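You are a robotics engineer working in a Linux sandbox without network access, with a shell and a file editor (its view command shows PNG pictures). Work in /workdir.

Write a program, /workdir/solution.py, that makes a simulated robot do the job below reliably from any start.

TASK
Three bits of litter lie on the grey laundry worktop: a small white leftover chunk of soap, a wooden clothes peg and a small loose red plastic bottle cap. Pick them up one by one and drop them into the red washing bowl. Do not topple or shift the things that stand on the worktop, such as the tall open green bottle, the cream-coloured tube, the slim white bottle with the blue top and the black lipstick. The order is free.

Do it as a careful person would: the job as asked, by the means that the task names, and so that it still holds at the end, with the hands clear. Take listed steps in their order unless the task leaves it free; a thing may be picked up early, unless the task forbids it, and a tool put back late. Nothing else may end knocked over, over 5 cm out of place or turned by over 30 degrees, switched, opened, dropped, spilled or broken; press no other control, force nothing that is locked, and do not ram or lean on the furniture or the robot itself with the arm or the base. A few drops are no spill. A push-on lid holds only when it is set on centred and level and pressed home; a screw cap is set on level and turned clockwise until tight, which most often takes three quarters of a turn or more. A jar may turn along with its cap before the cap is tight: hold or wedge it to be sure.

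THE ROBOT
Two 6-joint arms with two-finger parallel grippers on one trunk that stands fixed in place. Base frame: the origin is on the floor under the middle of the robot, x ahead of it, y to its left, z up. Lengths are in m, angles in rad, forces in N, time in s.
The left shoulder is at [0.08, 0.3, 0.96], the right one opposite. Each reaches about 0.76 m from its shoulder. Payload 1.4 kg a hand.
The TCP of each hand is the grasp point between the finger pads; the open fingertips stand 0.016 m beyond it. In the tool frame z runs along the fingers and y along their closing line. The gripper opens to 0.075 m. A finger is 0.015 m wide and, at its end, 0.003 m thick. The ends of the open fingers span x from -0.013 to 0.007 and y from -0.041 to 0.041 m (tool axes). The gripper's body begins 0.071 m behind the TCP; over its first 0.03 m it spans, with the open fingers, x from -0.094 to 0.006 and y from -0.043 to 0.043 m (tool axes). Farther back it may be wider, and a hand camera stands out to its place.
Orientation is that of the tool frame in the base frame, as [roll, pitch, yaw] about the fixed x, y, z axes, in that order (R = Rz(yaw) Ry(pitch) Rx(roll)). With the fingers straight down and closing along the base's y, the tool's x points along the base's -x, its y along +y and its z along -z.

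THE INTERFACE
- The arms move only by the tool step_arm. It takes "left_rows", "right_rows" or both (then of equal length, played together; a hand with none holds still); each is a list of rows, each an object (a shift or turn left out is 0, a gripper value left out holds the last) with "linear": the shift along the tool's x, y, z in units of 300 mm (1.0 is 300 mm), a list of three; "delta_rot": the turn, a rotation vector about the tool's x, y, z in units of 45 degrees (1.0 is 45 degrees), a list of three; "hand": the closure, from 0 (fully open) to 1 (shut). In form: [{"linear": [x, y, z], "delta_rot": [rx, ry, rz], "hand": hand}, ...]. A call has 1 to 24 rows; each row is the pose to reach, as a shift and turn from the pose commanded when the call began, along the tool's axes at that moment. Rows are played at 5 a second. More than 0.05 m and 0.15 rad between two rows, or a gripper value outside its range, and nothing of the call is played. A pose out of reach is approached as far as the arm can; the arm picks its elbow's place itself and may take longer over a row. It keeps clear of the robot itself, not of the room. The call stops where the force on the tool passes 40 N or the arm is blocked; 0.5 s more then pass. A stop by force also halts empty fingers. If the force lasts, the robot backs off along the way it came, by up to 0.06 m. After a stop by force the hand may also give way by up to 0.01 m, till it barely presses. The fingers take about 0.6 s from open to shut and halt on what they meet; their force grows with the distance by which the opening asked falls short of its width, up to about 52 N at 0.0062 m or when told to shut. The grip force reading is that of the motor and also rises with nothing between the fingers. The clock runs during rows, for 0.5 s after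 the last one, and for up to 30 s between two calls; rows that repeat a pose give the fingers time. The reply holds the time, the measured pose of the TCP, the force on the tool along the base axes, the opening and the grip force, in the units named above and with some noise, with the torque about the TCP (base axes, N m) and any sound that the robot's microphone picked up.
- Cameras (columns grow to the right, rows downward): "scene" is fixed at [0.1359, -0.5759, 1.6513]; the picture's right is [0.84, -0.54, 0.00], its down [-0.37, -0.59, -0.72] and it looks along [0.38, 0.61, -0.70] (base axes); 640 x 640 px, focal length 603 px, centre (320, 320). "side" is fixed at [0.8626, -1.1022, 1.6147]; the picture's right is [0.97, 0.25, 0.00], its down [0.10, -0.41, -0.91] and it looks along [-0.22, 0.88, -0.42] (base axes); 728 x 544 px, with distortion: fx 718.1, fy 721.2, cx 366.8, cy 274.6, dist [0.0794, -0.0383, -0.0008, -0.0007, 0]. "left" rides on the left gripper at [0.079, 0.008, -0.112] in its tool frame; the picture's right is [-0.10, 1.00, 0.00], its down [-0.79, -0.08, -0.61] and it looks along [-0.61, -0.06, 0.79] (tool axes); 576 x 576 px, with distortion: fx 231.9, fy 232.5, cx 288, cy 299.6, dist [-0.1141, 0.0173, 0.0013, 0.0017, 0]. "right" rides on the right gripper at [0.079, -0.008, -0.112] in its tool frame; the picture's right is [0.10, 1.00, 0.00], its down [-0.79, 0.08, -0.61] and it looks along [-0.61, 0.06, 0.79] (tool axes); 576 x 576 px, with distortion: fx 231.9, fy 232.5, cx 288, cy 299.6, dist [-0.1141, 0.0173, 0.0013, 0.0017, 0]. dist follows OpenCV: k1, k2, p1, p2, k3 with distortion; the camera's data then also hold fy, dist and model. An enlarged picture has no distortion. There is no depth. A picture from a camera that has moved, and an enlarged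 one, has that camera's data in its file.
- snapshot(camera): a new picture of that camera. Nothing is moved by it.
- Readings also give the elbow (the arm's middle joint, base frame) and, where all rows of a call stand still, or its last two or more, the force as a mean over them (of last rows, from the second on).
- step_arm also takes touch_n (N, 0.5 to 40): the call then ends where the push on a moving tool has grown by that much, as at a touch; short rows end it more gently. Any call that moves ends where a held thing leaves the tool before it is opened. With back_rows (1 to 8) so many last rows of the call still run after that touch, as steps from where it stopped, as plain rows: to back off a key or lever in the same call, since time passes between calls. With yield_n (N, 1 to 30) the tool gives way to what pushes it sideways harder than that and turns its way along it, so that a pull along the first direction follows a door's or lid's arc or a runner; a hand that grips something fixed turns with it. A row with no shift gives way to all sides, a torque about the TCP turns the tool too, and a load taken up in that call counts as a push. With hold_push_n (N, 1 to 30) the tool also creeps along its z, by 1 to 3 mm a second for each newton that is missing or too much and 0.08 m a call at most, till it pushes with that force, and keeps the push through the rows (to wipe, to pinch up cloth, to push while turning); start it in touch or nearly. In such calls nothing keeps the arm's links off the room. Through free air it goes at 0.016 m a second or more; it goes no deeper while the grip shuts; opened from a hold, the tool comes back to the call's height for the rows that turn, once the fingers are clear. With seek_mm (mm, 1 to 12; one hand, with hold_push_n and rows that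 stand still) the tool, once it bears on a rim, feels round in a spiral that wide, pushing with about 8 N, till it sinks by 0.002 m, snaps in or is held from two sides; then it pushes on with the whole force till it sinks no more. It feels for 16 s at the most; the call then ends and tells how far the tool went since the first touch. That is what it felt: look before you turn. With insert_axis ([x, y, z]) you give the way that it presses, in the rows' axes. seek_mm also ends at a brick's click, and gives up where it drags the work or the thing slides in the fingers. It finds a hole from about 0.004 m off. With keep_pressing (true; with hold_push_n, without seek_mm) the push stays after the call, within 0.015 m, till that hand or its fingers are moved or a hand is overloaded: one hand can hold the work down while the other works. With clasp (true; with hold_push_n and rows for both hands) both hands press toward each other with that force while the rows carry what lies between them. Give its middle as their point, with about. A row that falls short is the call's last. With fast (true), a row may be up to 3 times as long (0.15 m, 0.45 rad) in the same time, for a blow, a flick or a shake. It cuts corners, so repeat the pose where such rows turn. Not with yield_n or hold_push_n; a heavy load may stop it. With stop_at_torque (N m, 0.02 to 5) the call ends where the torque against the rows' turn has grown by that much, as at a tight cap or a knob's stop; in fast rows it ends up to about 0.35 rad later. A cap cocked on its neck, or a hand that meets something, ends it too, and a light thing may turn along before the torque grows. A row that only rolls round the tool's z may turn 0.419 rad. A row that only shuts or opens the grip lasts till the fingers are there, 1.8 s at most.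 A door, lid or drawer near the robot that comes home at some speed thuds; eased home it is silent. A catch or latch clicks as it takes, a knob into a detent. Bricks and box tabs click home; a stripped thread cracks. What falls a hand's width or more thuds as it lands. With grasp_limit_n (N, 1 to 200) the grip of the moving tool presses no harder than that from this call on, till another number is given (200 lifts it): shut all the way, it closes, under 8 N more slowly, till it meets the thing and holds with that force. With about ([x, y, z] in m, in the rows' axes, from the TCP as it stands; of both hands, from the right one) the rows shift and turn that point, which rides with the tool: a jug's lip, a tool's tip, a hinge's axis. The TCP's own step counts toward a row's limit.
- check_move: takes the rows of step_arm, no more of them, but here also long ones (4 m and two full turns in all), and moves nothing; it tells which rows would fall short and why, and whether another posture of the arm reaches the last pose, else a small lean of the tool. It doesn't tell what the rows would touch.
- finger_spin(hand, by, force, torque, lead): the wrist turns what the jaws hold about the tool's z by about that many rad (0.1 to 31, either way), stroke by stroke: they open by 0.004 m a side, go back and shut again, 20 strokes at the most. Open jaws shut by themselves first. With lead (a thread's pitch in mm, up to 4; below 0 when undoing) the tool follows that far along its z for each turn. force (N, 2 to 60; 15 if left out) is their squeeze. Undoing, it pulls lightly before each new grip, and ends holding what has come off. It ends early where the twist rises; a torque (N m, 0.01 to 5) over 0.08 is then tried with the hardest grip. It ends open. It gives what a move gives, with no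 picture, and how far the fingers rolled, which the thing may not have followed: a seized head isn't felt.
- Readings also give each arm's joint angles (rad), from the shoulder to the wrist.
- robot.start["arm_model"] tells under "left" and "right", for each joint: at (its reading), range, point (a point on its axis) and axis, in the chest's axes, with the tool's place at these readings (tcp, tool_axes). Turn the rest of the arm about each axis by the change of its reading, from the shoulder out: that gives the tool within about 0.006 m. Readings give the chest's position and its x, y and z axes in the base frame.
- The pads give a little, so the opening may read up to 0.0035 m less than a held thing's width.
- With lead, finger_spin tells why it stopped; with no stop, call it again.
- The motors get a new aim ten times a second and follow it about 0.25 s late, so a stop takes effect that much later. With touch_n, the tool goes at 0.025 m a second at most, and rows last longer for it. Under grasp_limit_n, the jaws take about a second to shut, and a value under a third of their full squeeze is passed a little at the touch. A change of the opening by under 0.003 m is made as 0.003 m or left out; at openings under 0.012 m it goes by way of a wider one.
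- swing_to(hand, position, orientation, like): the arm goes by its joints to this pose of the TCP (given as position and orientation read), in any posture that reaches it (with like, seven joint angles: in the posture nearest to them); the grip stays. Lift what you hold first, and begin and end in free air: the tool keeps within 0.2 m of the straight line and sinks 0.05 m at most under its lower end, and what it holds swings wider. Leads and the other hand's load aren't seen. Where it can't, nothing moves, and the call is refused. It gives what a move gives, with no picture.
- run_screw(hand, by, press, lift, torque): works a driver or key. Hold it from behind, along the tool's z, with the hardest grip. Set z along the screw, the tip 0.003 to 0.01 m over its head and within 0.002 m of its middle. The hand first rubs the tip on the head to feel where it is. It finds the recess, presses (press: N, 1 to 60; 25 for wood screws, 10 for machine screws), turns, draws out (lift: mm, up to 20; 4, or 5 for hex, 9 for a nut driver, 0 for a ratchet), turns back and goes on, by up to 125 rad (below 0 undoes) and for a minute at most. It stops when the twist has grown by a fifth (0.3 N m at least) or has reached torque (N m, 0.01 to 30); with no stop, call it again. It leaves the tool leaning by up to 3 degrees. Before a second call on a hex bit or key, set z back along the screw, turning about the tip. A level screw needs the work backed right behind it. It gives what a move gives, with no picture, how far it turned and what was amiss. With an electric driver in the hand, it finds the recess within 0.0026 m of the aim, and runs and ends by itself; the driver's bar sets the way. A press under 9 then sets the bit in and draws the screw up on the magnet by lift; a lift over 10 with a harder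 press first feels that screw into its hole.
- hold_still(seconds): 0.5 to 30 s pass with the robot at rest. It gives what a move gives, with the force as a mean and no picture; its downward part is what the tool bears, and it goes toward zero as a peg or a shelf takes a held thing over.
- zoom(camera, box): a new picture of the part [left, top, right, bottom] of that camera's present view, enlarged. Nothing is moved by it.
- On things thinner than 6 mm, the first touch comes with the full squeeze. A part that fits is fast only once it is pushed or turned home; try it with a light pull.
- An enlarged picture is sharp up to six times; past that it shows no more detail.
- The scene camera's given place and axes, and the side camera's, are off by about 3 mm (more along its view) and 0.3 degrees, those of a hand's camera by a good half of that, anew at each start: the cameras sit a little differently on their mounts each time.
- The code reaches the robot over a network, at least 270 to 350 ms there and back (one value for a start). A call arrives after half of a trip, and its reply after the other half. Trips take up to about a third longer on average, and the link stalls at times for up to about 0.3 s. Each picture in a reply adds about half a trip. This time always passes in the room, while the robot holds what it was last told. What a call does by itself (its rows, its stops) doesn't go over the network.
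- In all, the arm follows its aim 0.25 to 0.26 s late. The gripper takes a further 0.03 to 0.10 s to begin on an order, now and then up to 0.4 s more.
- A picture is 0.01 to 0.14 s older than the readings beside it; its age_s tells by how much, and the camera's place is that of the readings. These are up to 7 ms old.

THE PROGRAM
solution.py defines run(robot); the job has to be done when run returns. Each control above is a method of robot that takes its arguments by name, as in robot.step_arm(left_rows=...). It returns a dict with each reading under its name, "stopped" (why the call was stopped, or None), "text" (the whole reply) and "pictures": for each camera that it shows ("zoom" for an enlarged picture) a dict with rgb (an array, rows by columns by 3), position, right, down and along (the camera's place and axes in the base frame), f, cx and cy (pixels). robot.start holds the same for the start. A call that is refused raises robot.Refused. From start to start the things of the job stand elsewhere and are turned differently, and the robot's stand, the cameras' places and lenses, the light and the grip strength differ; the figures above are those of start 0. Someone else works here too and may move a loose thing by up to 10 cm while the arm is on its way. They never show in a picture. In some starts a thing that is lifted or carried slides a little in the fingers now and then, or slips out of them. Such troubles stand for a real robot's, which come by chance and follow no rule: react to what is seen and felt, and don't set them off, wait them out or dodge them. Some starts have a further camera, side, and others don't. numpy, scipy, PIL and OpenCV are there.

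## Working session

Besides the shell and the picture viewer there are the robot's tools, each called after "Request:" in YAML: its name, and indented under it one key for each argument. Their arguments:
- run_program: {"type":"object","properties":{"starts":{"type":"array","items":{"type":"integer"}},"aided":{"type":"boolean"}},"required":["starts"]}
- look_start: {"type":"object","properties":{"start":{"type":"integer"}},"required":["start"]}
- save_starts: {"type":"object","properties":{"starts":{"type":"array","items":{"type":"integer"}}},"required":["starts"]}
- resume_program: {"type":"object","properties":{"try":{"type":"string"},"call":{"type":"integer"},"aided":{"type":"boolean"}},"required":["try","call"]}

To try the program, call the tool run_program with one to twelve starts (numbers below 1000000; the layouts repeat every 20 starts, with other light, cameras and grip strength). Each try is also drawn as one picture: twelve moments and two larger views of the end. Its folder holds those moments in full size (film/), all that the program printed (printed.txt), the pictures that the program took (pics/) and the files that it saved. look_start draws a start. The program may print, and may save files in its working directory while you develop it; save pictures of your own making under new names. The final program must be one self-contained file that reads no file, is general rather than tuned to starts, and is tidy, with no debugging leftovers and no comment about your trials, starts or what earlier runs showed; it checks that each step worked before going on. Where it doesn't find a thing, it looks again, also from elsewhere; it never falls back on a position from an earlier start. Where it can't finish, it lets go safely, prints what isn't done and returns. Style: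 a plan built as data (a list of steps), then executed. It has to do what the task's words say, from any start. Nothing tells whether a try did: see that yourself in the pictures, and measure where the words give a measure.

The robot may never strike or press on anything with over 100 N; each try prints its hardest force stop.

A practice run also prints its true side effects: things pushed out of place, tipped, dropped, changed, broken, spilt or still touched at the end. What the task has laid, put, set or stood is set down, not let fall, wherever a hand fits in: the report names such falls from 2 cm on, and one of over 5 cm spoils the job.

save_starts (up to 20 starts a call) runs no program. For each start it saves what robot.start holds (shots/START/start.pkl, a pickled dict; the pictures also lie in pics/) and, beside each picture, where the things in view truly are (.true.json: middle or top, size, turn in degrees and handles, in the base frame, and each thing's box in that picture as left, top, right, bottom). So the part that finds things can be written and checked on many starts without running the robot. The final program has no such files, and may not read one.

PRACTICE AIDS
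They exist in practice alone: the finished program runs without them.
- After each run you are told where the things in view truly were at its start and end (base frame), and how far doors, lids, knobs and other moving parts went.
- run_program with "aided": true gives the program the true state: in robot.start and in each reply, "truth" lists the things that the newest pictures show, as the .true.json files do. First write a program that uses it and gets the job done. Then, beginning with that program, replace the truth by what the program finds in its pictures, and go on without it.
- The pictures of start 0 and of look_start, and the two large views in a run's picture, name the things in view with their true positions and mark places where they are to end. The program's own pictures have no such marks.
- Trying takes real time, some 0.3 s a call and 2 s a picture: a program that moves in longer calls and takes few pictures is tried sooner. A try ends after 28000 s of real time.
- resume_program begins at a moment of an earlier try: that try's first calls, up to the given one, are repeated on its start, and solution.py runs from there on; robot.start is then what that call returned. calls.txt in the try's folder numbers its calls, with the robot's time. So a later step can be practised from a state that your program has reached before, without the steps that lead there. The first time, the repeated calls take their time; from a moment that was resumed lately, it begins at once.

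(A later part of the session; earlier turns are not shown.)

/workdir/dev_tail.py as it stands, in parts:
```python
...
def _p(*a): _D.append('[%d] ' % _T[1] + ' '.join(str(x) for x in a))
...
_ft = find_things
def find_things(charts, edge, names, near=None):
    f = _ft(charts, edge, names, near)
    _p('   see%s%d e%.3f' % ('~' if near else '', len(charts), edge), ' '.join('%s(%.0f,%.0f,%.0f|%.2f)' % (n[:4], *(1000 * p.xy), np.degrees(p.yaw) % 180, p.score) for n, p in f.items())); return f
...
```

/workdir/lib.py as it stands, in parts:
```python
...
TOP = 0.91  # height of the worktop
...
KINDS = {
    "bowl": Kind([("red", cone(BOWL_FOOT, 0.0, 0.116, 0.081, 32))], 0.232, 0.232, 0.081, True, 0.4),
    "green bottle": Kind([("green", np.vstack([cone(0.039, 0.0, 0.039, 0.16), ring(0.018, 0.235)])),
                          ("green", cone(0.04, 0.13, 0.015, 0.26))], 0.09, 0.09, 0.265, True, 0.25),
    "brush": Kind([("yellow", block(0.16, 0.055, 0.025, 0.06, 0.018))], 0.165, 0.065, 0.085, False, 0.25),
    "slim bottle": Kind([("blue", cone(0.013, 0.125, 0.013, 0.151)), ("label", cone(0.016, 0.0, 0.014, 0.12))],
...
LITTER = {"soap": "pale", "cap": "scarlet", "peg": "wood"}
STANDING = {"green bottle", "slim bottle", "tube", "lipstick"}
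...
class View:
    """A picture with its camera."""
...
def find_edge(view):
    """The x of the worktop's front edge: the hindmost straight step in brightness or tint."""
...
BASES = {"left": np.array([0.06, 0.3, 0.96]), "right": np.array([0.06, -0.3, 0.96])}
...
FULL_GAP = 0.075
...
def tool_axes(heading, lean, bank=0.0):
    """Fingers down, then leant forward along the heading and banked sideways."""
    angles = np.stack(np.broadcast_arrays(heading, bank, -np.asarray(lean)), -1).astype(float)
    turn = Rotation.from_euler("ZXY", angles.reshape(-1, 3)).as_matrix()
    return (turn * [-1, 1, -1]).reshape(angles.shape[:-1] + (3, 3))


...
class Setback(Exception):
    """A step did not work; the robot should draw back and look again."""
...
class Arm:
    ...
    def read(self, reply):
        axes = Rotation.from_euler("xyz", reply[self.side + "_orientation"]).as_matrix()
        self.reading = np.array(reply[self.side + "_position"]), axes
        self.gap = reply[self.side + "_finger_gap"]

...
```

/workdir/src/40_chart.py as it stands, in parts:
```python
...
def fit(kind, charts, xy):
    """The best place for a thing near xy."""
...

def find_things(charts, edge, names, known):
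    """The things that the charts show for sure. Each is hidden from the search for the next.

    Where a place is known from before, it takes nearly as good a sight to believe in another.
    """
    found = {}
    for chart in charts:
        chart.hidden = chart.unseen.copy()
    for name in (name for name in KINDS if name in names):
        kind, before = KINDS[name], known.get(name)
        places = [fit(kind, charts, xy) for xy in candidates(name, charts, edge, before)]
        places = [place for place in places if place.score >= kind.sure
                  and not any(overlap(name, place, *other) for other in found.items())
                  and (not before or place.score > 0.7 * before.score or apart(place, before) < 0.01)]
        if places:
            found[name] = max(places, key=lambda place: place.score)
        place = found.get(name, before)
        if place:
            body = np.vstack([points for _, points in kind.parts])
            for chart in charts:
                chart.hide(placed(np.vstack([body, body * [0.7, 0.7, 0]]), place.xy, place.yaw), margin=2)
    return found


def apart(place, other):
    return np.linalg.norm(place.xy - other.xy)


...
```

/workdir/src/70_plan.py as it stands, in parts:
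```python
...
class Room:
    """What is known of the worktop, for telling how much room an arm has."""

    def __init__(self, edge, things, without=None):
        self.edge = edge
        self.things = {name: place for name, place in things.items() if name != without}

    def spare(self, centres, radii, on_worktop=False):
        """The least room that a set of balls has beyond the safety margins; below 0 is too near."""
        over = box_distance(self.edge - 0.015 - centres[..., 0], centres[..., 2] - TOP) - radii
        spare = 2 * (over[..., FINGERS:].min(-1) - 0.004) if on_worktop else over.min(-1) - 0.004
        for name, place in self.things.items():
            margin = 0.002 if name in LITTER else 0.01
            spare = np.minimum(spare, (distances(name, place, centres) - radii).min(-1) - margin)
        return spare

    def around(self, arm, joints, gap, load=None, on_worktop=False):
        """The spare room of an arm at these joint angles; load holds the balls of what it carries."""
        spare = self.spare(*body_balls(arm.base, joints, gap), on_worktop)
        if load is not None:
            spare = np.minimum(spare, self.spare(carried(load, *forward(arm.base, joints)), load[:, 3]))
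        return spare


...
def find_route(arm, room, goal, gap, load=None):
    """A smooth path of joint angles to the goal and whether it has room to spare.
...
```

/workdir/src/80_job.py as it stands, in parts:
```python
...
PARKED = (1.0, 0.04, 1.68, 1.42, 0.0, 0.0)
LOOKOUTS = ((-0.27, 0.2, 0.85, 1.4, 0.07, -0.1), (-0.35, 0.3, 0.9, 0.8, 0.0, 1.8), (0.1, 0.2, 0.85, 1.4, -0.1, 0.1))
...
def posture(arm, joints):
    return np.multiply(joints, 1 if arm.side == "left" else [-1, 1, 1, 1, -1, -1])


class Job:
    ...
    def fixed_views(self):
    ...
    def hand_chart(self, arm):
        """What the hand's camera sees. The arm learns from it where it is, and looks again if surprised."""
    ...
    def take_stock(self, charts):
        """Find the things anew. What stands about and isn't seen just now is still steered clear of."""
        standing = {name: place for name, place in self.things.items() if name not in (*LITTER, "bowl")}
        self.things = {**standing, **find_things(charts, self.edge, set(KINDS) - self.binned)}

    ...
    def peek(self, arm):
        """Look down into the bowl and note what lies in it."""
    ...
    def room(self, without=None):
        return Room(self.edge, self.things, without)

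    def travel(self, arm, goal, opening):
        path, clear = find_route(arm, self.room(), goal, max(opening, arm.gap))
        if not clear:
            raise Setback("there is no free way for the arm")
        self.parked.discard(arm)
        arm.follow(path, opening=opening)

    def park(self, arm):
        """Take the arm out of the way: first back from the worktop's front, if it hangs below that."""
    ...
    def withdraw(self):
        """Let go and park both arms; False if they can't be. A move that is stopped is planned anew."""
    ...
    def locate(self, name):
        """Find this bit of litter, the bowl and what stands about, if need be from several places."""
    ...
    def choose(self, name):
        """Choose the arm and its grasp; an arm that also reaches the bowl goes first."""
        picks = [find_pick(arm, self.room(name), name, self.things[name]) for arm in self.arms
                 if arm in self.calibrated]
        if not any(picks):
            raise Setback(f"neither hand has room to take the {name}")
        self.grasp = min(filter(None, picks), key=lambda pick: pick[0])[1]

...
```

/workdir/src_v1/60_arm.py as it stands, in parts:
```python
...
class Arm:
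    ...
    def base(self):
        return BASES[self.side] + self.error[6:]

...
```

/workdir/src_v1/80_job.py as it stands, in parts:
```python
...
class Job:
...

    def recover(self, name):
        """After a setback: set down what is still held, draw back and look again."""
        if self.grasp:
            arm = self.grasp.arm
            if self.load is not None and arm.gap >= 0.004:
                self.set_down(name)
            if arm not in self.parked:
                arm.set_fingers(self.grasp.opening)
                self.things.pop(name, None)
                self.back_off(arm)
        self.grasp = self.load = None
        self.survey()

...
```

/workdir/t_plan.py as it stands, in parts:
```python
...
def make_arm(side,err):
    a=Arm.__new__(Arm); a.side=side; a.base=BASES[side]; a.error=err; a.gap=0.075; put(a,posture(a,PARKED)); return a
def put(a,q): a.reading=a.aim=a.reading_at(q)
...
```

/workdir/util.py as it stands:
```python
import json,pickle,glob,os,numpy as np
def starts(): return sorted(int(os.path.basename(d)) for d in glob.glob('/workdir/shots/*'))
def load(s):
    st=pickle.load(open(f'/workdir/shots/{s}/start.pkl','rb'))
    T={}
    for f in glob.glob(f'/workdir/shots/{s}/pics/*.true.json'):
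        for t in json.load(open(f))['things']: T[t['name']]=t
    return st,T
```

```bash
cd /workdir; cat src/80_job.py; cat dev_tail.py; cat build.sh dev.sh
```

```text
# --------------------------------------------------------------------------- the job

GRIP_FORCE = 20.0
EMPTY_GAP = 0.004
ROUNDS = 6
# Joint angles of the left arm; the right arm's are their mirror images.
PARKED = (1.0, 0.04, 1.68, 1.42, 0.0, 0.0)
LOOKOUTS = ((-0.27, 0.2, 0.85, 1.4, 0.07, -0.1), (-0.35, 0.3, 0.9, 0.8, 0.0, 1.8), (0.1, 0.2, 0.85, 1.4, -0.1, 0.1))
PEEK = (-0.1, 0.54, 0.72, 0.7, 0.0, 1.8)  # into the bowl; the swing counts from its bearing


def posture(arm, joints):
    return np.multiply(joints, 1 if arm.side == "left" else [-1, 1, 1, 1, -1, -1])


class Job:
    """What the robot knows, and the actions of the plan. An action raises Setback if it did not work."""

    def __init__(self, robot):
        self.robot = robot
        self.arms = [Arm(robot, side) for side in BASES]
        self.fixed_cameras = [name for name in ("scene", "side") if name in robot.start["pictures"]]
        self.edge = find_edge(View(robot.start["pictures"]["scene"]))
        self.side_pose = None  # the side camera's, once matched to the scene camera
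        self.references = []  # the fixed cameras' views of the worktop, to match the hands' pictures to
        self.things = {}  # the places of what is on the worktop
        self.binned = set()  # the litter that the last look into the bowl showed
        self.sought = set()  # the standing things that have been looked for from every lookout
        self.parked = set()
        self.calibrated = set()
        self.grasp = self.load = None

    # ---- looking

    def chart(self, view, carrier=None):
        """The view as a chart, less what the arms hide."""
        centres, radii = [], []
        for arm in self.arms:
            balls, sizes = body_balls(arm.base, arm.joints, arm.gap)
            count = FINGERS + len(PALM_BALLS) if arm is carrier else len(sizes)
            centres.extend(balls[:count])
            radii.extend(sizes[:count] + (0.001 if arm is carrier else 0.018))
        return Chart(view, self.edge, (centres, radii))

    def fixed_views(self):
        views = [View(self.robot.snapshot(camera=name)["pictures"][name]) for name in self.fixed_cameras]
        for view in views[1:]:
            if self.side_pose:
                view.position, view.axes = self.side_pose
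            elif register(view, views[0], self.edge, (0.008, 0.006)):
                self.side_pose = view.position, view.axes
        return views

    def hand_chart(self, arm):
        """What the hand's camera sees. The arm learns from it where it is, and looks again if surprised."""
        for _ in range(3):
            view, believed = arm.view(), arm.pose[0]
            known = arm in self.calibrated
            doubt = (0.03, 0.007) if known else (0.06, 0.012)
            if any(register(view, reference, self.edge, doubt) for reference in self.references):
                arm.learn(view)
                self.calibrated.add(arm)
            if not known or np.linalg.norm(arm.pose[0] - believed) < 0.008:
                break
        return self.chart(view, arm)

    def take_stock(self, charts):
        """Find the things anew. What stands about and isn't seen just now is still steered clear of."""
        standing = {name: place for name, place in self.things.items() if name not in (*LITTER, "bowl")}
        self.things = {**standing, **find_things(charts, self.edge, set(KINDS) - self.binned)}

    def glance(self, arm, held=None):
        """See whether anything has been moved; returns the hand's chart."""
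        charts = [self.hand_chart(arm)] + [self.chart(view) for view in self.fixed_views()]
        self.things.update(find_things(charts, self.edge, set(self.things) - {held}, near=self.things))
        return charts[0]

    def sight(self, name, chart):
        """Measure a bit of litter in a chart of the hand that is about to take it."""
        chart.hidden = chart.unseen.copy()
        place = fit(KINDS[name], [chart], self.things[name].xy)
        if place.score < 0.8 * KINDS[name].sure:
            raise Setback(f"the {name} is not where it was")
        self.things[name] = place

    def peek(self, arm):
        """Look down into the bowl and note what lies in it."""
        goal = posture(arm, PEEK)
        goal[0] += np.arctan2(*(self.things["bowl"].xy - arm.base[:2])[::-1])
        self.travel(arm, goal, FULL_GAP)
        chart = self.hand_chart(arm)
        bowl = fit(KINDS["bowl"], [chart], self.things["bowl"].xy)
        if bowl.score < KINDS["bowl"].sure:
            raise Setback("the bowl is not where it was")
        self.binned = {name for name, colour in LITTER.items()
                       if name not in self.things and area_in_bowl(chart, bowl, colour) > 2e-4}

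    # ---- moving

    def room(self, without=None):
        return Room(self.edge, self.things, without)

    def travel(self, arm, goal, opening):
        path, clear = find_route(arm, self.room(), goal, max(opening, arm.gap))
        if not clear:
            raise Setback("there is no free way for the arm")
        self.parked.discard(arm)
        arm.follow(path, opening=opening)

    def park(self, arm):
        """Take the arm out of the way: first back from the worktop's front, if it hangs below that."""
        if arm not in self.parked:
            tcp, axes = arm.pose
            if tcp[2] < TOP and 0.27 < tcp[0] < self.edge:
                arm.shift(np.array([0.27, tcp[1], tcp[2] + 0.01]), axes, speed=0.12)
            arm.follow(find_route(arm, self.room(), posture(arm, PARKED), arm.gap)[0], speed=0.17)
            self.parked.add(arm)

    def haul(self, goal):
        """Carry the held thing until the arm has these joint angles."""
        name, arm = self.grasp.name, self.grasp.arm
        path, clear = find_route(arm, self.room(name), goal, arm.gap, self.load)
        if not clear:
            raise Setback(f"there is no free way for the {name}")
        arm.follow(path, speed=0.1)
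        self.check_hold()

    def check_hold(self):
        if self.grasp.arm.gap < EMPTY_GAP:
            raise Setback(f"the {self.grasp.name} has slipped out of the fingers")

    def set_down(self, tcp, axes):
        """Lower the held thing onto the worktop, with the hand at this pose."""
        arm = self.grasp.arm
        self.haul(arm.solve(tcp - 0.6 * HOVER * axes[:, 2], axes))
        self.hand_chart(arm)
        arm.shift(tcp, axes, speed=0.04)
        arm.settle(tcp, axes, [0.006, 0.006, 0.002])
        self.load = None

    def let_go(self):
        """Set down what is still held, open the fingers and draw them back along themselves."""
        arm = self.grasp.arm
        if self.load is not None and arm.gap >= EMPTY_GAP:
            self.set_down(self.grasp.tcp, self.grasp.axes)
        if arm not in self.parked:
            arm.set_fingers(max(self.grasp.opening, arm.gap))
            tcp, axes = arm.pose
            missing = HOVER - (tcp[2] - TOP - 0.016) / max(-axes[2, 2], 0.3)
            if missing > 0.01 and tcp[0] > self.edge - 0.04:
                arm.follow(arm.line(tcp - missing * axes[:, 2], axes), speed=0.06)
        self.things.pop(self.grasp.name, None)
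        self.grasp = self.load = None

    def withdraw(self):
        """Let go and park both arms; False if they can't be. A move that is stopped is planned anew."""
        for attempt in range(4):
            if attempt == 2:  # what is held can't be set down, so the fingers open where they are
                self.load = None
            try:
                if self.grasp:
                    self.let_go()
                for arm in self.arms:
                    self.park(arm)
                return True
            except Setback as setback:
                print(f"Setback while drawing back: {setback}")
        return False

    # ---- the plan's actions

    def locate(self, name):
        """Find this bit of litter, the bowl and what stands about, if need be from several places."""
        for arm in self.arms:
            self.park(arm)
        self.references = self.fixed_views()
        self.edge = find_edge(self.references[0])
        charts = [self.chart(view) for view in self.references]
        self.take_stock(charts)
        for lookout in LOOKOUTS:
            wanted = {name, "bowl"} | (STANDING - self.sought)
            if wanted <= set(self.things) and self.calibrated == set(self.arms):
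                return
            for arm in self.arms:
                self.travel(arm, posture(arm, lookout), FULL_GAP)
                chart = self.hand_chart(arm)
                if arm in self.calibrated:
                    charts.append(chart)
                self.park(arm)
            self.take_stock(charts)
        self.sought = STANDING
        if "bowl" not in self.things:
            raise Setback("the bowl is not to be seen")
        if name not in self.things:
            for arm in self.arms:
                self.peek(arm)
                if name in self.binned:
                    return
                self.park(arm)
            raise Setback(f"the {name} is not to be seen")

    def choose(self, name):
        """Choose the arm and its grasp; an arm that also reaches the bowl goes first."""
        picks = [find_pick(arm, self.room(name), name, self.things[name]) for arm in self.arms
                 if arm in self.calibrated]
        if not any(picks):
            raise Setback(f"neither hand has room to take the {name}")
        self.grasp = min(filter(None, picks), key=lambda pick: pick[0])[1]

    def approach(self, name):
        """Bring the fingers over the thing, following it if it has been moved."""
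        for _ in range(4):
            *_, arm, tcp, axes, opening = self.grasp
            self.travel(arm, arm.solve(tcp - HOVER * axes[:, 2], axes), opening)
            self.sight(name, self.glance(arm))
            grasp = find_grasp(arm, self.room(name), name, self.things[name], like=axes)
            if grasp is None:
                raise Setback(f"the {arm.side} hand has no room to take the {name}")
            self.grasp = grasp
            if np.linalg.norm(grasp.tcp - tcp) < 0.02 and np.linalg.norm(turn_between(axes, grasp.axes)) < 0.2:
                return
        raise Setback(f"the {name} does not lie still")

    def descend(self, name):
        """Lower the open fingers around the thing, with a last look halfway."""
        *_, arm, tcp, axes, opening = self.grasp
        arm.shift(tcp - 0.55 * HOVER * axes[:, 2], axes, opening=opening)
        before = self.things[name]
        self.sight(name, self.hand_chart(arm))
        moved = self.things[name].xy - before.xy
        if np.linalg.norm(moved) > 0.012 or abs(np.sin(self.things[name].yaw - before.yaw)) > 0.25:
            raise Setback(f"the {name} has been moved")
        tcp = tcp + [*moved, 0]
        self.grasp = self.grasp._replace(tcp=tcp)
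        arm.settle(tcp - 0.5 * HOVER * axes[:, 2], axes, [0.003, 0.003, 0.008], tries=2)
        arm.shift(tcp, axes, speed=0.04)
        if np.linalg.norm(arm.settle(tcp, axes, [0.003, 0.003, 0.0012])) > 0.008:
            raise Setback(f"the fingers did not get down around the {name}")

    def grip(self, name):
        arm = self.grasp.arm
        arm.set_fingers(0.0, grasp_limit_n=GRIP_FORCE)
        if not EMPTY_GAP < arm.gap < self.grasp.opening - 0.005:
            raise Setback(f"the fingers shut to {1000 * arm.gap:.0f} mm, so they have not got the {name}")
        self.load = load_balls(name, self.things[name], *arm.pose)

    def lift(self, name):
        arm = self.grasp.arm
        arm.follow(find_lift(arm, self.room(name)), speed=0.06)
        self.check_hold()

    def carry(self, name):
        """Bring the thing over the bowl, and see that the bowl is still there."""
        arm = self.grasp.arm
        self.glance(arm, held=name)
        for _ in range(3):
            bowl = self.things["bowl"].xy
            drop = find_drop(arm, self.room(name), self.load, self.grasp.opening)
            if drop is None:
                self.hand_over(name)
                raise Setback(f"the {arm.side} hand does not reach the bowl")
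            self.haul(drop[1])
            self.glance(arm, held=name)
            if np.linalg.norm(self.things["bowl"].xy - bowl) < 0.015:
                return
        raise Setback("the bowl does not stand still")

    def hand_over(self, name):
        """Set the held thing down within the other arm's reach, if there is such a spot."""
        taker = next(arm for arm in self.arms if arm is not self.grasp.arm)
        spot = find_spot(self.grasp, taker, self.room(name), self.things[name])
        if spot:
            self.set_down(*spot)

    def release(self, name):
        arm = self.grasp.arm
        if np.linalg.norm(carried(self.load, *arm.pose)[0, :2] - self.things["bowl"].xy) > 0.085:
            raise Setback(f"the {name} is not over the bowl")
        self.load = None
        del self.things[name]
        arm.set_fingers(self.grasp.opening)
        if arm.gap < self.grasp.opening - 0.008:
            raise Setback("the fingers did not open")

    def confirm(self, name):
        arm, self.grasp = self.grasp.arm, None
        self.peek(arm)
        if name not in self.binned:
            raise Setback(f"the {name} does not show in the bowl")
        print(f"The {name} is in the bowl.")


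Step = namedtuple("Step", "action thing")
ACTIONS = (Job.locate, Job.choose, Job.approach, Job.descend, Job.grip, Job.lift, Job.carry, Job.release, Job.confirm)


def execute(job, plan):
    """Run the steps in turn and draw back; False if the arms are stuck.

    After a setback, the rest of that thing's steps are left for the next plan.
    """
    put_off = set()
    for action, thing in plan:
        if thing not in put_off | job.binned:
            try:
                action(job, thing)
            except Setback as setback:
                print(f"Setback with the {thing}: {setback}")
                put_off.add(thing)
                if not job.withdraw():
                    return False
    return job.withdraw()


def run(robot):
    job = Job(robot)
    for _ in range(ROUNDS):
        plan = [Step(action, thing) for thing in LITTER if thing not in job.binned for action in ACTIONS]
        if not plan or not execute(job, plan):
            break
    for thing in LITTER:
        if thing not in job.binned:
            print(f"Not done: the {thing} has not been seen in the bowl.")
    if job.parked != set(job.arms):
        print("Not done: an arm could not be drawn back.")


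# ======== development wrapper
import pickle as _pk, traceback as _tb
_core_run = run
_D = []
_T = [0, 0]
def _p(*a): _D.append('[%d] ' % _T[1] + ' '.join(str(x) for x in a))
def _strip(r):
    r = dict(r)
    if 'pictures' in r: r['pictures'] = {k: {a: b for a, b in v.items() if a != 'rgb'} for k, v in r['pictures'].items()}
    return r
_SHORT = {'washing bowl': 'bowl', 'toilet cleaner bottle': 'gree', 'scrubbing brush': 'brus', 'conditioner bottle': 'slim', 'hand cream tube': 'tube', 'lipstick': 'lips', 'lid': 'cap', 'clothes peg': 'peg', 'bar of soap': 'soap', 'water jug': 'jug'}
_last = {}
def _truth(r):
    for t in r.get('truth') or []:
        n = _SHORT.get(t['name'])
        if n:
            p = np.array(t['centre'])
            if n not in _last or np.linalg.norm(p - _last[n]) > 0.0025:
                _p('      TRUTH', n, _r(p, n=0), t.get('yaw'), t.get('tilt'), '' if n not in _last else 'moved %.0f' % (1000 * np.linalg.norm(p - _last[n]))); _last[n] = p
class _Rec:
    def __init__(s, robot):
        s.r = robot; s.start = robot.start; s.Refused = robot.Refused; s.log = [('start', {}, _strip(robot.start))]; _truth(robot.start)
    def __getattr__(s, n):
        def call(**k):
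            out = getattr(s.r, n)(**k); s.log.append((n, k, _strip(out))); _T[1] += 1
            _truth(out)
            if n == 'step_arm':
                _T[0] = out['time_s']
                x = [l for l in out['text'].split('\n') if 'reach' in l or 'sound' in l or 'hear' in l or 'thud' in l]
                if out['stopped'] or x: _p('   !!', out['time_s'], out['stopped'], x)
            return out
        return call
def _r(v, k=1000, n=1): return np.round(np.asarray(v) * k, n).tolist()
_reg = register
def register(view, ref, edge, doubt):
    p, R = view.position, view.axes; ok = _reg(view, ref, edge, doubt)
    _p('   reg', ok, 'h', _r(p[2] - TOP, n=0), 'd', _r(view.position - p), _r(turn_between(R, view.axes), 57.3)); return ok
_ft = find_things
def find_things(charts, edge, names, near=None):
    f = _ft(charts, edge, names, near)
    _p('   see%s%d e%.3f' % ('~' if near else '', len(charts), edge), ' '.join('%s(%.0f,%.0f,%.0f|%.2f)' % (n[:4], *(1000 * p.xy), np.degrees(p.yaw) % 180, p.score) for n, p in f.items())); return f
_sight = Job.sight
def _s(self, name, chart):
    chart.hidden = chart.unseen.copy(); p = fit(KINDS[name], [chart], self.things[name].xy)
    _p('   sight', name, _r(p.xy), _r(p.yaw, 57.3, 0), round(float(p.score), 2)); return _sight(self, name, chart)
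Job.sight = _s
_settle = Arm.settle
def _st(arm, tcp, axes, tol, tries=3):
    m0 = tcp - arm.pose[0]; m = _settle(arm, tcp, axes, tol, tries); _p('   settle', _r(m0), '->', _r(m), 'rot', _r(turn_between(axes, arm.pose[1]), 57.3), 'lead', _r(arm.aim[0] - arm.reading[0])); return m
Arm.settle = _st
_area = area_in_bowl
def area_in_bowl(chart, bowl, colour):
    if not _D[-1].count('peek'): _p('   peek', _r(bowl.xy), round(float(bowl.score), 2), {c: round(float(1e4 * _area(chart, bowl, c)), 1) for c in LITTER.values()})
    return _area(chart, bowl, colour)
def _step(f):
    def g(job, name):
        try: f(job, name)
        except Setback as e: _p('SETBACK', e); raise
        finally:
            if job.grasp:
                a = job.grasp.arm; p, R = a.pose
                _p('%s %s t%.0f %s tcp %s lean %.0f gap %.1f' % (f.__name__, name, _T[0], a.side, _r(p, n=0), np.degrees(np.arccos(-R[2, 2])), 1000 * a.gap), 'elbow %.2f/%.2f' % (a.joints[2], a.solve(*a.reading)[2]), 'lead', _r(a.aim[0] - a.reading[0], n=0), 'load', '' if job.load is None else _r(carried(job.load, p, R)[0], n=0), 'cost %.1f' % job.grasp.cost if f.__name__ in ('choose', 'approach') else '')
    return g
ACTIONS = tuple(_step(f) for f in ACTIONS)
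def run(robot):
    rec = _Rec(robot)
    try: _core_run(rec)
    except Exception: print(_tb.format_exc()); raise
    finally:
        rp = getattr(robot, 'replay', None); rp = rp if isinstance(rp, str) else None
        open(rp or 'debug.txt', 'w').write('\n'.join(_D) + '\n')
        if not rp: _pk.dump(rec.log, open('log.pkl', 'wb'))
#!/bin/bash
cd /workdir; python3 - <<'P'
import glob
open('lib.py','w').write('\n\n'.join(open(f).read().rstrip('\n')+'\n' for f in sorted(glob.glob('src/[0-9]*.py'))))
P
#!/bin/bash
cd /workdir; ./build.sh; cat lib.py dev_tail.py > solution.py; python3 -c "import solution"
```

```bash
cd /workdir; ls runs | tail -12; grep -h -E "sight|SETBACK|TRUTH soap" runs/012_*9*/debug.txt | head -60
```

```text
009_start4
009_start8
010_start1
011_start1
011_start4
011_start8
012_start14
012_start15
012_start18
012_start19
012_start5
012_start9
[0]       TRUTH soap [632.0, -26.0, 918.0] 163.0 0 
[17]    sight soap [637.0, -30.0] 161.0 0.67
[19]    sight soap [639.0, -31.0] 163.0 0.61
[24]       TRUTH soap [605.0, -8.0, 952.0] 161.0 1 moved 47
[28]       TRUTH soap [770.0, 122.0, 1056.0] 166.0 39 moved 234
[29]       TRUTH soap [774.0, 126.0, 1051.0] 166.0 40 moved 8
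[33]       TRUTH soap [812.0, 149.0, 922.0] 175.0 0 moved 136
[44]    sight cap [649.0, 261.0] 0.0 0.75
[46]    sight cap [649.0, 261.0] 0.0 0.73
[71]    sight peg [585.0, 44.0] 3.0 0.45
[73]    sight peg [584.0, 44.0] 3.0 0.47
[0]       TRUTH soap [703.0, -257.0, 918.0] -177.0 0 
[17]    sight soap [706.0, -246.0] 3.0 0.62
[19]    sight soap [709.0, -242.0] 7.0 0.28
[19] SETBACK the soap is not where it was
[30]    sight cap [570.0, 80.0] 0.0 0.77
[32]    sight cap [569.0, 80.0] 0.0 0.77
[56]    sight peg [487.0, -161.0] 107.0 0.36
[58]    sight peg [487.0, -161.0] 107.0 0.34
[81]    sight soap [706.0, -246.0] 3.0 0.65
[83]    sight soap [708.0, -242.0] 7.0 0.29
[83] SETBACK the soap is not where it was
[94]    sight soap [706.0, -246.0] 3.0 0.64
[96]    sight soap [709.0, -242.0] 9.0 0.34
[103]       TRUTH soap [676.0, -256.0, 950.0] -176.0 1 moved 42
[107]       TRUTH soap [712.0, -83.0, 1044.0] -164.0 23 moved 200
[111]       TRUTH soap [723.0, -72.0, 928.0] -128.0 19 moved 117
```

```bash
cd /workdir; cat t_plan.py; cat smoke.py; cat t_det.py
```

```text
"""Offline: plan picks for all layouts with random arm errors and optional displacement."""
from lib import *; from truth import *; import sys,time
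from multiprocessing import Pool
cv2.setNumThreads(1)
L=layouts()
def things_of(l):
    T={n:Place(np.array(L[l][t]['centre'][:2]),np.radians(L[l][t]['yaw']),1) for n,t in NAMES.items() if t in L[l]}
    return T,T['brush'].xy[0]-0.088
def make_arm(side,err):
    a=Arm.__new__(Arm); a.side=side; a.base=BASES[side]; a.error=err; a.gap=0.075; put(a,posture(a,PARKED)); return a
def put(a,q): a.reading=a.aim=a.reading_at(q)
def rand_err(rng):
    o=rng.uniform(-1,1,4)*[0.02,0.1,0.05,0.06]; return np.concatenate([rng.normal(size=3)*0.003+[0.23*o[1],0,0],o])
def one(job):
    l,seed,move=job; rng=np.random.default_rng(seed*100+l); T,edge=things_of(l); arms=[make_arm(s,rand_err(rng)) for s in BASES]; out=[]
    if move:
        n=list(LITTER)[seed%3]
        for _ in range(200):
            ang=rng.uniform(0,6.3); xy=T[n].xy+rng.uniform(0.04,0.1)*np.array([np.cos(ang),np.sin(ang)])
            if xy[0]>edge+0.03 and all(distances(o,p,np.array([*xy,TOP+0.07 if o=='bowl' else TOP]))>0.06 for o,p in T.items() if o!=n): T[n]=Place(xy,T[n].yaw,1); break
    for n in LITTER:
        if move and n!=list(LITTER)[seed%3]: T.pop(n) if list(LITTER).index(n)<seed%3 else 0; continue
        room=Room(edge,T,n); t0=time.time(); picks=[p for p in (find_pick(a,room,n,T[n]) for a in arms) if p]
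        if not picks: out.append(f'{n}:NOGRASP{np.round(T[n].xy,2)}'); continue
        c,g=min(picks,key=lambda p:p[0]); a=g.arm; s=f'{n}:{a.side[0]} c{c:.0f} L{np.degrees(np.arccos(-g.axes[2,2])):.0f} e{a.slack(a.solve(g.tcp,g.axes))[2]+JOINT_LOW[2]:.2f}'
        put(a,posture(a,PARKED)); _,ok=find_route(a,Room(edge,T),a.solve(g.tcp-HOVER*g.axes[:,2],g.axes),0.075); s+='' if ok else ' NOROUTE1'
        put(a,a.solve(g.tcp,g.axes)); a.gap=KINDS[n].width; load=load_balls(n,T[n],g.tcp,g.axes); p=find_lift(a,room); put(a,p[-1]); s+=f'/{a.slack(p[-1])[2]+JOINT_LOW[2]:.2f}'
        d=find_drop(a,room,load,g.opening)
        if d is None:
            sp=find_spot(g,[b for b in arms if b is not a][0],room,T[n]); s+=' RELAY '+(str(np.round(sp[0][:2],2)) if sp else 'NOSPOT')
        else:
            _,ok=find_route(a,room,d[1],a.gap,load); m=carried(load,*forward(a.base,d[1]))[0]
            s+=('' if ok else ' NOROUTE2')+f' drop h{1000*(m[2]-TOP):.0f} r{1000*np.linalg.norm(m[:2]-T["bowl"].xy):.0f} e{a.slack(d[1])[2]+JOINT_LOW[2]:.2f}'
            put(a,d[1]); goal=posture(a,PEEK); goal[0]+=np.arctan2(*(T['bowl'].xy-a.base[:2])[::-1]); _,ok=find_route(a,room,goal,0.075); s+='' if ok else ' NOROUTE3'
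        out.append(s); T.pop(n)
    return f'{l:2d} '+' | '.join(out)
if __name__=='__main__':
    move=int(sys.argv[2]) if len(sys.argv)>2 else 0
    for r in Pool(2).imap(one,[(l,s,move) for s in eval(sys.argv[1]) for l in range(20)]): print(r)
"""Fake kinematic robot with frozen pictures: only catches crashes."""
import sys,pickle,json,copy,numpy as np
from scipy.spatial.transform import Rotation as Rot
from util import *
import solution as S
class Fake:
    class Refused(Exception): pass
    replay='/tmp/smoke_debug.txt'
    def __init__(s,n):
        s.start,T=load(n); s.start=dict(s.start); s.start['truth']=list(T.values()); s.st=copy.deepcopy({k:v for k,v in s.start.items() if k!='pictures'}); s.n=0
        s.mount={}
        for h in('left','right'):
            p,R=s.pose(h); c=s.start['pictures'][h]; s.mount[h]=(R.T@(np.array(c['position'])-p),R.T@np.column_stack([c[k] for k in('right','down','along')]))
    def pose(s,h): return np.array(s.st[h+'_position']),Rot.from_euler('xyz',s.st[h+'_orientation']).as_matrix()
    def step_arm(s,**k):
        s.n+=1
        for h in('left','right'):
            if h+'_rows' in k:
                p,R=s.pose(h); rows=k[h+'_rows']; assert 1<=len(rows)<=24; l=np.zeros(3); q=Rot.identity()
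                for r in rows:
                    l2=np.array(r.get('linear',[0,0,0]))*.3; q2=Rot.from_rotvec(np.array(r.get('delta_rot',[0,0,0]))*np.pi/4)
                    assert np.linalg.norm(l2-l)<=.05 and (q.inv()*q2).magnitude()<=.15,(np.linalg.norm(l2-l),(q.inv()*q2).magnitude()); l,q=l2,q2
                    if 'hand' in r: s.st[h+'_finger_gap']=.075*(1-r['hand'])
                s.st[h+'_position']=(p+R@l).tolist(); s.st[h+'_orientation']=(Rot.from_matrix(R)*q).as_euler('xyz').tolist()
        return dict(s.st,stopped=None,text='',pictures={})
    def snapshot(s,camera):
        c=dict(s.start['pictures'][camera])
        if camera in s.mount:
            p,R=s.pose(camera); A=R@s.mount[camera][1]; c.update(position=p+R@s.mount[camera][0],right=A[:,0],down=A[:,1],along=A[:,2])
        return dict(pictures={camera:c},stopped=None,text='')
f=Fake(int(sys.argv[1]) if len(sys.argv)>1 else 1)
if hasattr(S,'ATTEMPTS'): S.ATTEMPTS=1
S.run(f); print('calls',f.n)
from lib import *; from truth import *; import sys
from multiprocessing import Pool
cv2.setNumThreads(1)
L=layouts()
class Fake:
    def __init__(s,st): s.start=st
def setup(s,cams):
    st=pickle.load(open(f'shots/{s}/start.pkl','rb')); job=Job(Fake(st)); job.edge=find_edge(View(st['pictures']['scene'])); t=L[s%20][NAMES['brush']]['centre'][0]-0.088; job.edge=job.edge if abs(job.edge-t)<0.03 else t
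    vs=[View(st['pictures'][c]) for c in cams if c in st['pictures']]
    ok=len(vs)>1 and register(vs[1],vs[0],job.edge,(0.008,0.006))
    return job,vs,[job.chart(v) for v in vs]
def one(a):
    s,cams=a; job,vs,ch=setup(s,cams); f=find_things(ch,job.edge,set(KINDS),{}); T=L[s%20]; r={}
    for n,t in NAMES.items():
        if n in f and t in T: r[n]=(np.linalg.norm(f[n].xy-T[t]['centre'][:2]),f[n].score)
        elif n in f: r[n]=(np.nan,f[n].score)
    return s,job.edge-(T[NAMES['brush']]['centre'][0]-0.088),r
if __name__=='__main__':
    for cams in eval(sys.argv[1]):
        R=Pool(2).map(one,[(s,cams) for s in starts()])
        print(cams,'edge err',np.round(1000*np.percentile([e for _,e,_ in R],[0,10,50,90,100])),[(s,round(1000*e)) for s,e,_ in R if abs(e)>0.014])
        for n in NAMES:
            good=[r[n] for _,_,r in R if n in r and not r[n][0]>0.04]
            print(f'  {n:12s} good {len(good)} err med %.0f max %.0f score p10 %.2f'%(1000*np.nanmedian([g[0] for g in good]),1000*np.nanmax([g[0] for g in good]),np.percentile([g[1] for g in good],10)),'miss',[s for s,_,r in R if n not in r],'wrong',[(s,round(1000*r[n][0]),round(float(r[n][1]),2)) for s,_,r in R if n in r and r[n][0]>0.04])
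```

```bash
cd /workdir; python3 - <<'P'
import re
f='src/80_job.py'; s=open(f).read()
def rep(a,b):
    global s
    assert s.count(a)==1,(s.count(a),a)
    s=s.replace(a,b)
rep('''ROUNDS = 6
''','''ROUNDS = 6
NEAREST_EDGE = 0.45  # where the worktop is taken to begin until the arms are out of the camera's way
HEADROOM = 0.18  # kept over all of the worktop until it is known what stands there
''')
rep('''        self.edge = find_edge(View(robot.start["pictures"]["scene"]))
''','''        self.edge = NEAREST_EDGE
''')
rep('''        self.sought = set()  # the standing things that have been looked for from every lookout
''','''        self.surveyed = False
        self.setbacks = dict.fromkeys(LITTER, 0)
''')
rep('''    def take_stock(self, charts):
        """Find the things anew. What stands about and isn't seen just now is still steered clear of."""
        standing = {name: place for name, place in self.things.items() if name not in (*LITTER, "bowl")}
        self.things = {**standing, **find_things(charts, self.edge, set(KINDS) - self.binned)}

''','''    def look_out(self, lookout):
        """The charts of both hands from a lookout, one arm after the other."""
        charts = []
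        for arm in self.arms:
            self.travel(arm, posture(arm, lookout), FULL_GAP)
            chart = self.hand_chart(arm)
            if arm in self.calibrated:
                charts.append(chart)
            self.park(arm)
        return charts

    def survey(self, name):
        """Find the things, from more and more places while one is missing; returns those that were seen."""
        self.references = self.fixed_views()
        self.edge = find_edge(self.references[0])
        charts = [self.chart(view) for view in self.references]
        known, wanted = self.things, {name, "bowl"} | (set() if self.surveyed else STANDING)
        for count, lookout in enumerate([*LOOKOUTS, None]):
            found = find_things(charts, self.edge, set(KINDS) - self.binned, known)
            self.things = {**known, **found}
            enough = wanted <= set(found) and self.calibrated == set(self.arms) and count >= self.setbacks[name]
            if enough or lookout is None:
                self.surveyed = True
                return found
            charts += self.look_out(lookout)

''')
rep('''set(self.things) - {held}, near=self.things))''','''set(self.things) - {held}, self.things))''')
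rep('''        place = fit(KINDS[name], [chart], self.things[name].xy)
        if place.score < 0.8 * KINDS[name].sure:
            raise Setback(f"the {name} is not where it was")
        self.things[name] = place
''','''        kind, before = KINDS[name], self.things[name]
        place = fit(kind, [chart], before.xy)
        if place.score >= 0.85 * kind.sure:
            self.things[name] = place
        elif place.score < 0.4 * kind.sure or apart(place, before) > 0.012:  # else it only lies in the hand's shade
            raise Setback(f"the {name} is not where it was")
''')
rep('''        return Room(self.edge, self.things, without)
''','''        return Room(self.edge, self.things, without, 0.0 if self.surveyed else HEADROOM)
''')
rep('''            if tcp[2] < TOP and 0.27 < tcp[0] < self.edge:
''','''            if tcp[2] < TOP - 0.005 and tcp[0] > 0.27:
''')
rep('''        self.things.pop(self.grasp.name, None)
        self.grasp = self.load = None
''','''        self.grasp = self.load = None
''')
a=s.index('    def locate(self, name):'); b=s.index('    def choose(self, name):')
s=s[:a]+'''    def locate(self, name):
        """Find this bit of litter, the bowl and what stands about. Litter that isn't there may be in the bowl."""
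        for arm in self.arms:
            self.park(arm)
        found = self.survey(name)
        if "bowl" not in found:
            self.things.pop("bowl", None)
            raise Setback("the bowl is not to be seen")
        if name not in found:
            self.things.pop(name, None)
            for arm in self.arms:
                self.peek(arm)
                if name in self.binned:
                    return
                self.park(arm)
            raise Setback(f"the {name} is not to be seen")

'''+s[b:]
rep('''    # ---- the plan's actions
''','''    def recover(self, name):
        """Draw back after a setback; the thing will be sought anew, each time from more places."""
        drawn_back = self.withdraw()
        self.setbacks[name] += 1
        self.things.pop(name, None)
        return drawn_back

    # ---- the plan's actions
''')
rep('''                if not job.withdraw():
                    return False
''','''                if not job.recover(thing):
                    return False
''')
open(f,'w').write(s)

f='src/70_plan.py'; s=open(f).read()
rep('''    def __init__(self, edge, things, without=None):
        self.edge = edge
''','''    def __init__(self, edge, things, without=None, headroom=0.0):
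        self.edge, self.top = edge, TOP + headroom
''')
rep('''centres[..., 2] - TOP) - radii''','''centres[..., 2] - self.top) - radii''')
open(f,'w').write(s)

f='dev_tail.py'; s=open(f).read()
rep('''def find_things(charts, edge, names, near=None):
    f = _ft(charts, edge, names, near)
    _p('   see%s%d e%.3f' % ('~' if near else '',''','''def find_things(charts, edge, names, known):
    f = _ft(charts, edge, names, known)
    _p('   see%s%d e%.3f' % ('~' if known else '',''')
open(f,'w').write(s)
P
./dev.sh; time python3 smoke.py 1 2>&1 | tail -20
cat > t_blind.py <<'P'
from t_plan import *
rng=np.random.default_rng(0)
for edge in (0.45,0.47,0.52):
  for side in BASES:
    a=make_arm(side,np.zeros(7)); room=Room(edge,{},None,HEADROOM)
    print(edge,side,'parked',round(float(room.around(a,posture(a,PARKED),0.075)),3),end=' ')
    for lk in LOOKOUTS:
        put(a,posture(a,PARKED)); p,ok=find_route(a,room,posture(a,lk),0.075)
        print('|',ok,round(float(room.around(a,p,0.075).min()),3),round(float(room.around(a,p[-1],0.075)),3),round(float(np.abs(np.diff(p,axis=0)).sum()),2),end=' ')
    a.reading=a.aim=np.array([0.27,a.base[1],0.895]),tool_axes(0.,0.)
    p,ok=find_route(a,room,posture(a,PARKED),0.075); print('| park',ok,np.round(room.around(a,p,0.075)[::6],3))
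P
python3 t_blind.py
```

```text
Setback with the peg: neither hand has room to take the peg
Setback with the soap: neither hand has room to take the soap
Setback with the cap: neither hand has room to take the cap
Setback with the peg: neither hand has room to take the peg
Setback with the soap: neither hand has room to take the soap
Setback with the cap: neither hand has room to take the cap
Setback with the peg: neither hand has room to take the peg
Setback with the soap: neither hand has room to take the soap
Setback with the cap: neither hand has room to take the cap
Setback with the peg: neither hand has room to take the peg
Setback with the soap: neither hand has room to take the soap
Setback with the cap: neither hand has room to take the cap
Setback with the peg: neither hand has room to take the peg
Setback with the soap: neither hand has room to take the soap
Setback with the cap: neither hand has room to take the cap
Setback with the peg: neither hand has room to take the peg
Not done: the soap has not been seen in the bowl.
Not done: the cap has not been seen in the bowl.
Not done: the peg has not been seen in the bowl.
calls 292
0.45 left parked 0.141 | True 0.025 0.025 2.98 | True 0.042 0.069 5.59 | True 0.025 0.025 2.4 | park True [0.012 0.057 0.077 0.089 0.115 0.141]
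0.45 right parked 0.141 | True 0.025 0.025 2.96 | True 0.035 0.069 5.29 | True 0.025 0.025 2.47 | park True [0.012 0.056 0.072 0.082 0.11  0.141]
0.47 left parked 0.161 | True 0.025 0.025 2.91 | True 0.044 0.069 5.46 | True 0.025 0.025 2.38 | park True [0.032 0.051 0.071 0.094 0.123 0.161]
0.47 right parked 0.161 | True 0.025 0.025 2.85 | True 0.039 0.069 5.25 | True 0.025 0.025 2.38 | park True [0.032 0.049 0.065 0.084 0.117 0.161]
0.52 left parked 0.211 | True 0.038 0.038 2.65 | True 0.047 0.07 5.19 | True 0.033 0.033 2.2 | park True [0.082 0.089 0.107 0.133 0.165 0.211]
0.52 right parked 0.211 | True 0.038 0.038 2.67 | True 0.047 0.07 5.1 | True 0.033 0.033 2.25 | park True [0.082 0.088 0.101 0.125 0.164 0.211]
real	2m43.577s
user	3m5.310s
sys	0m0.966s
```

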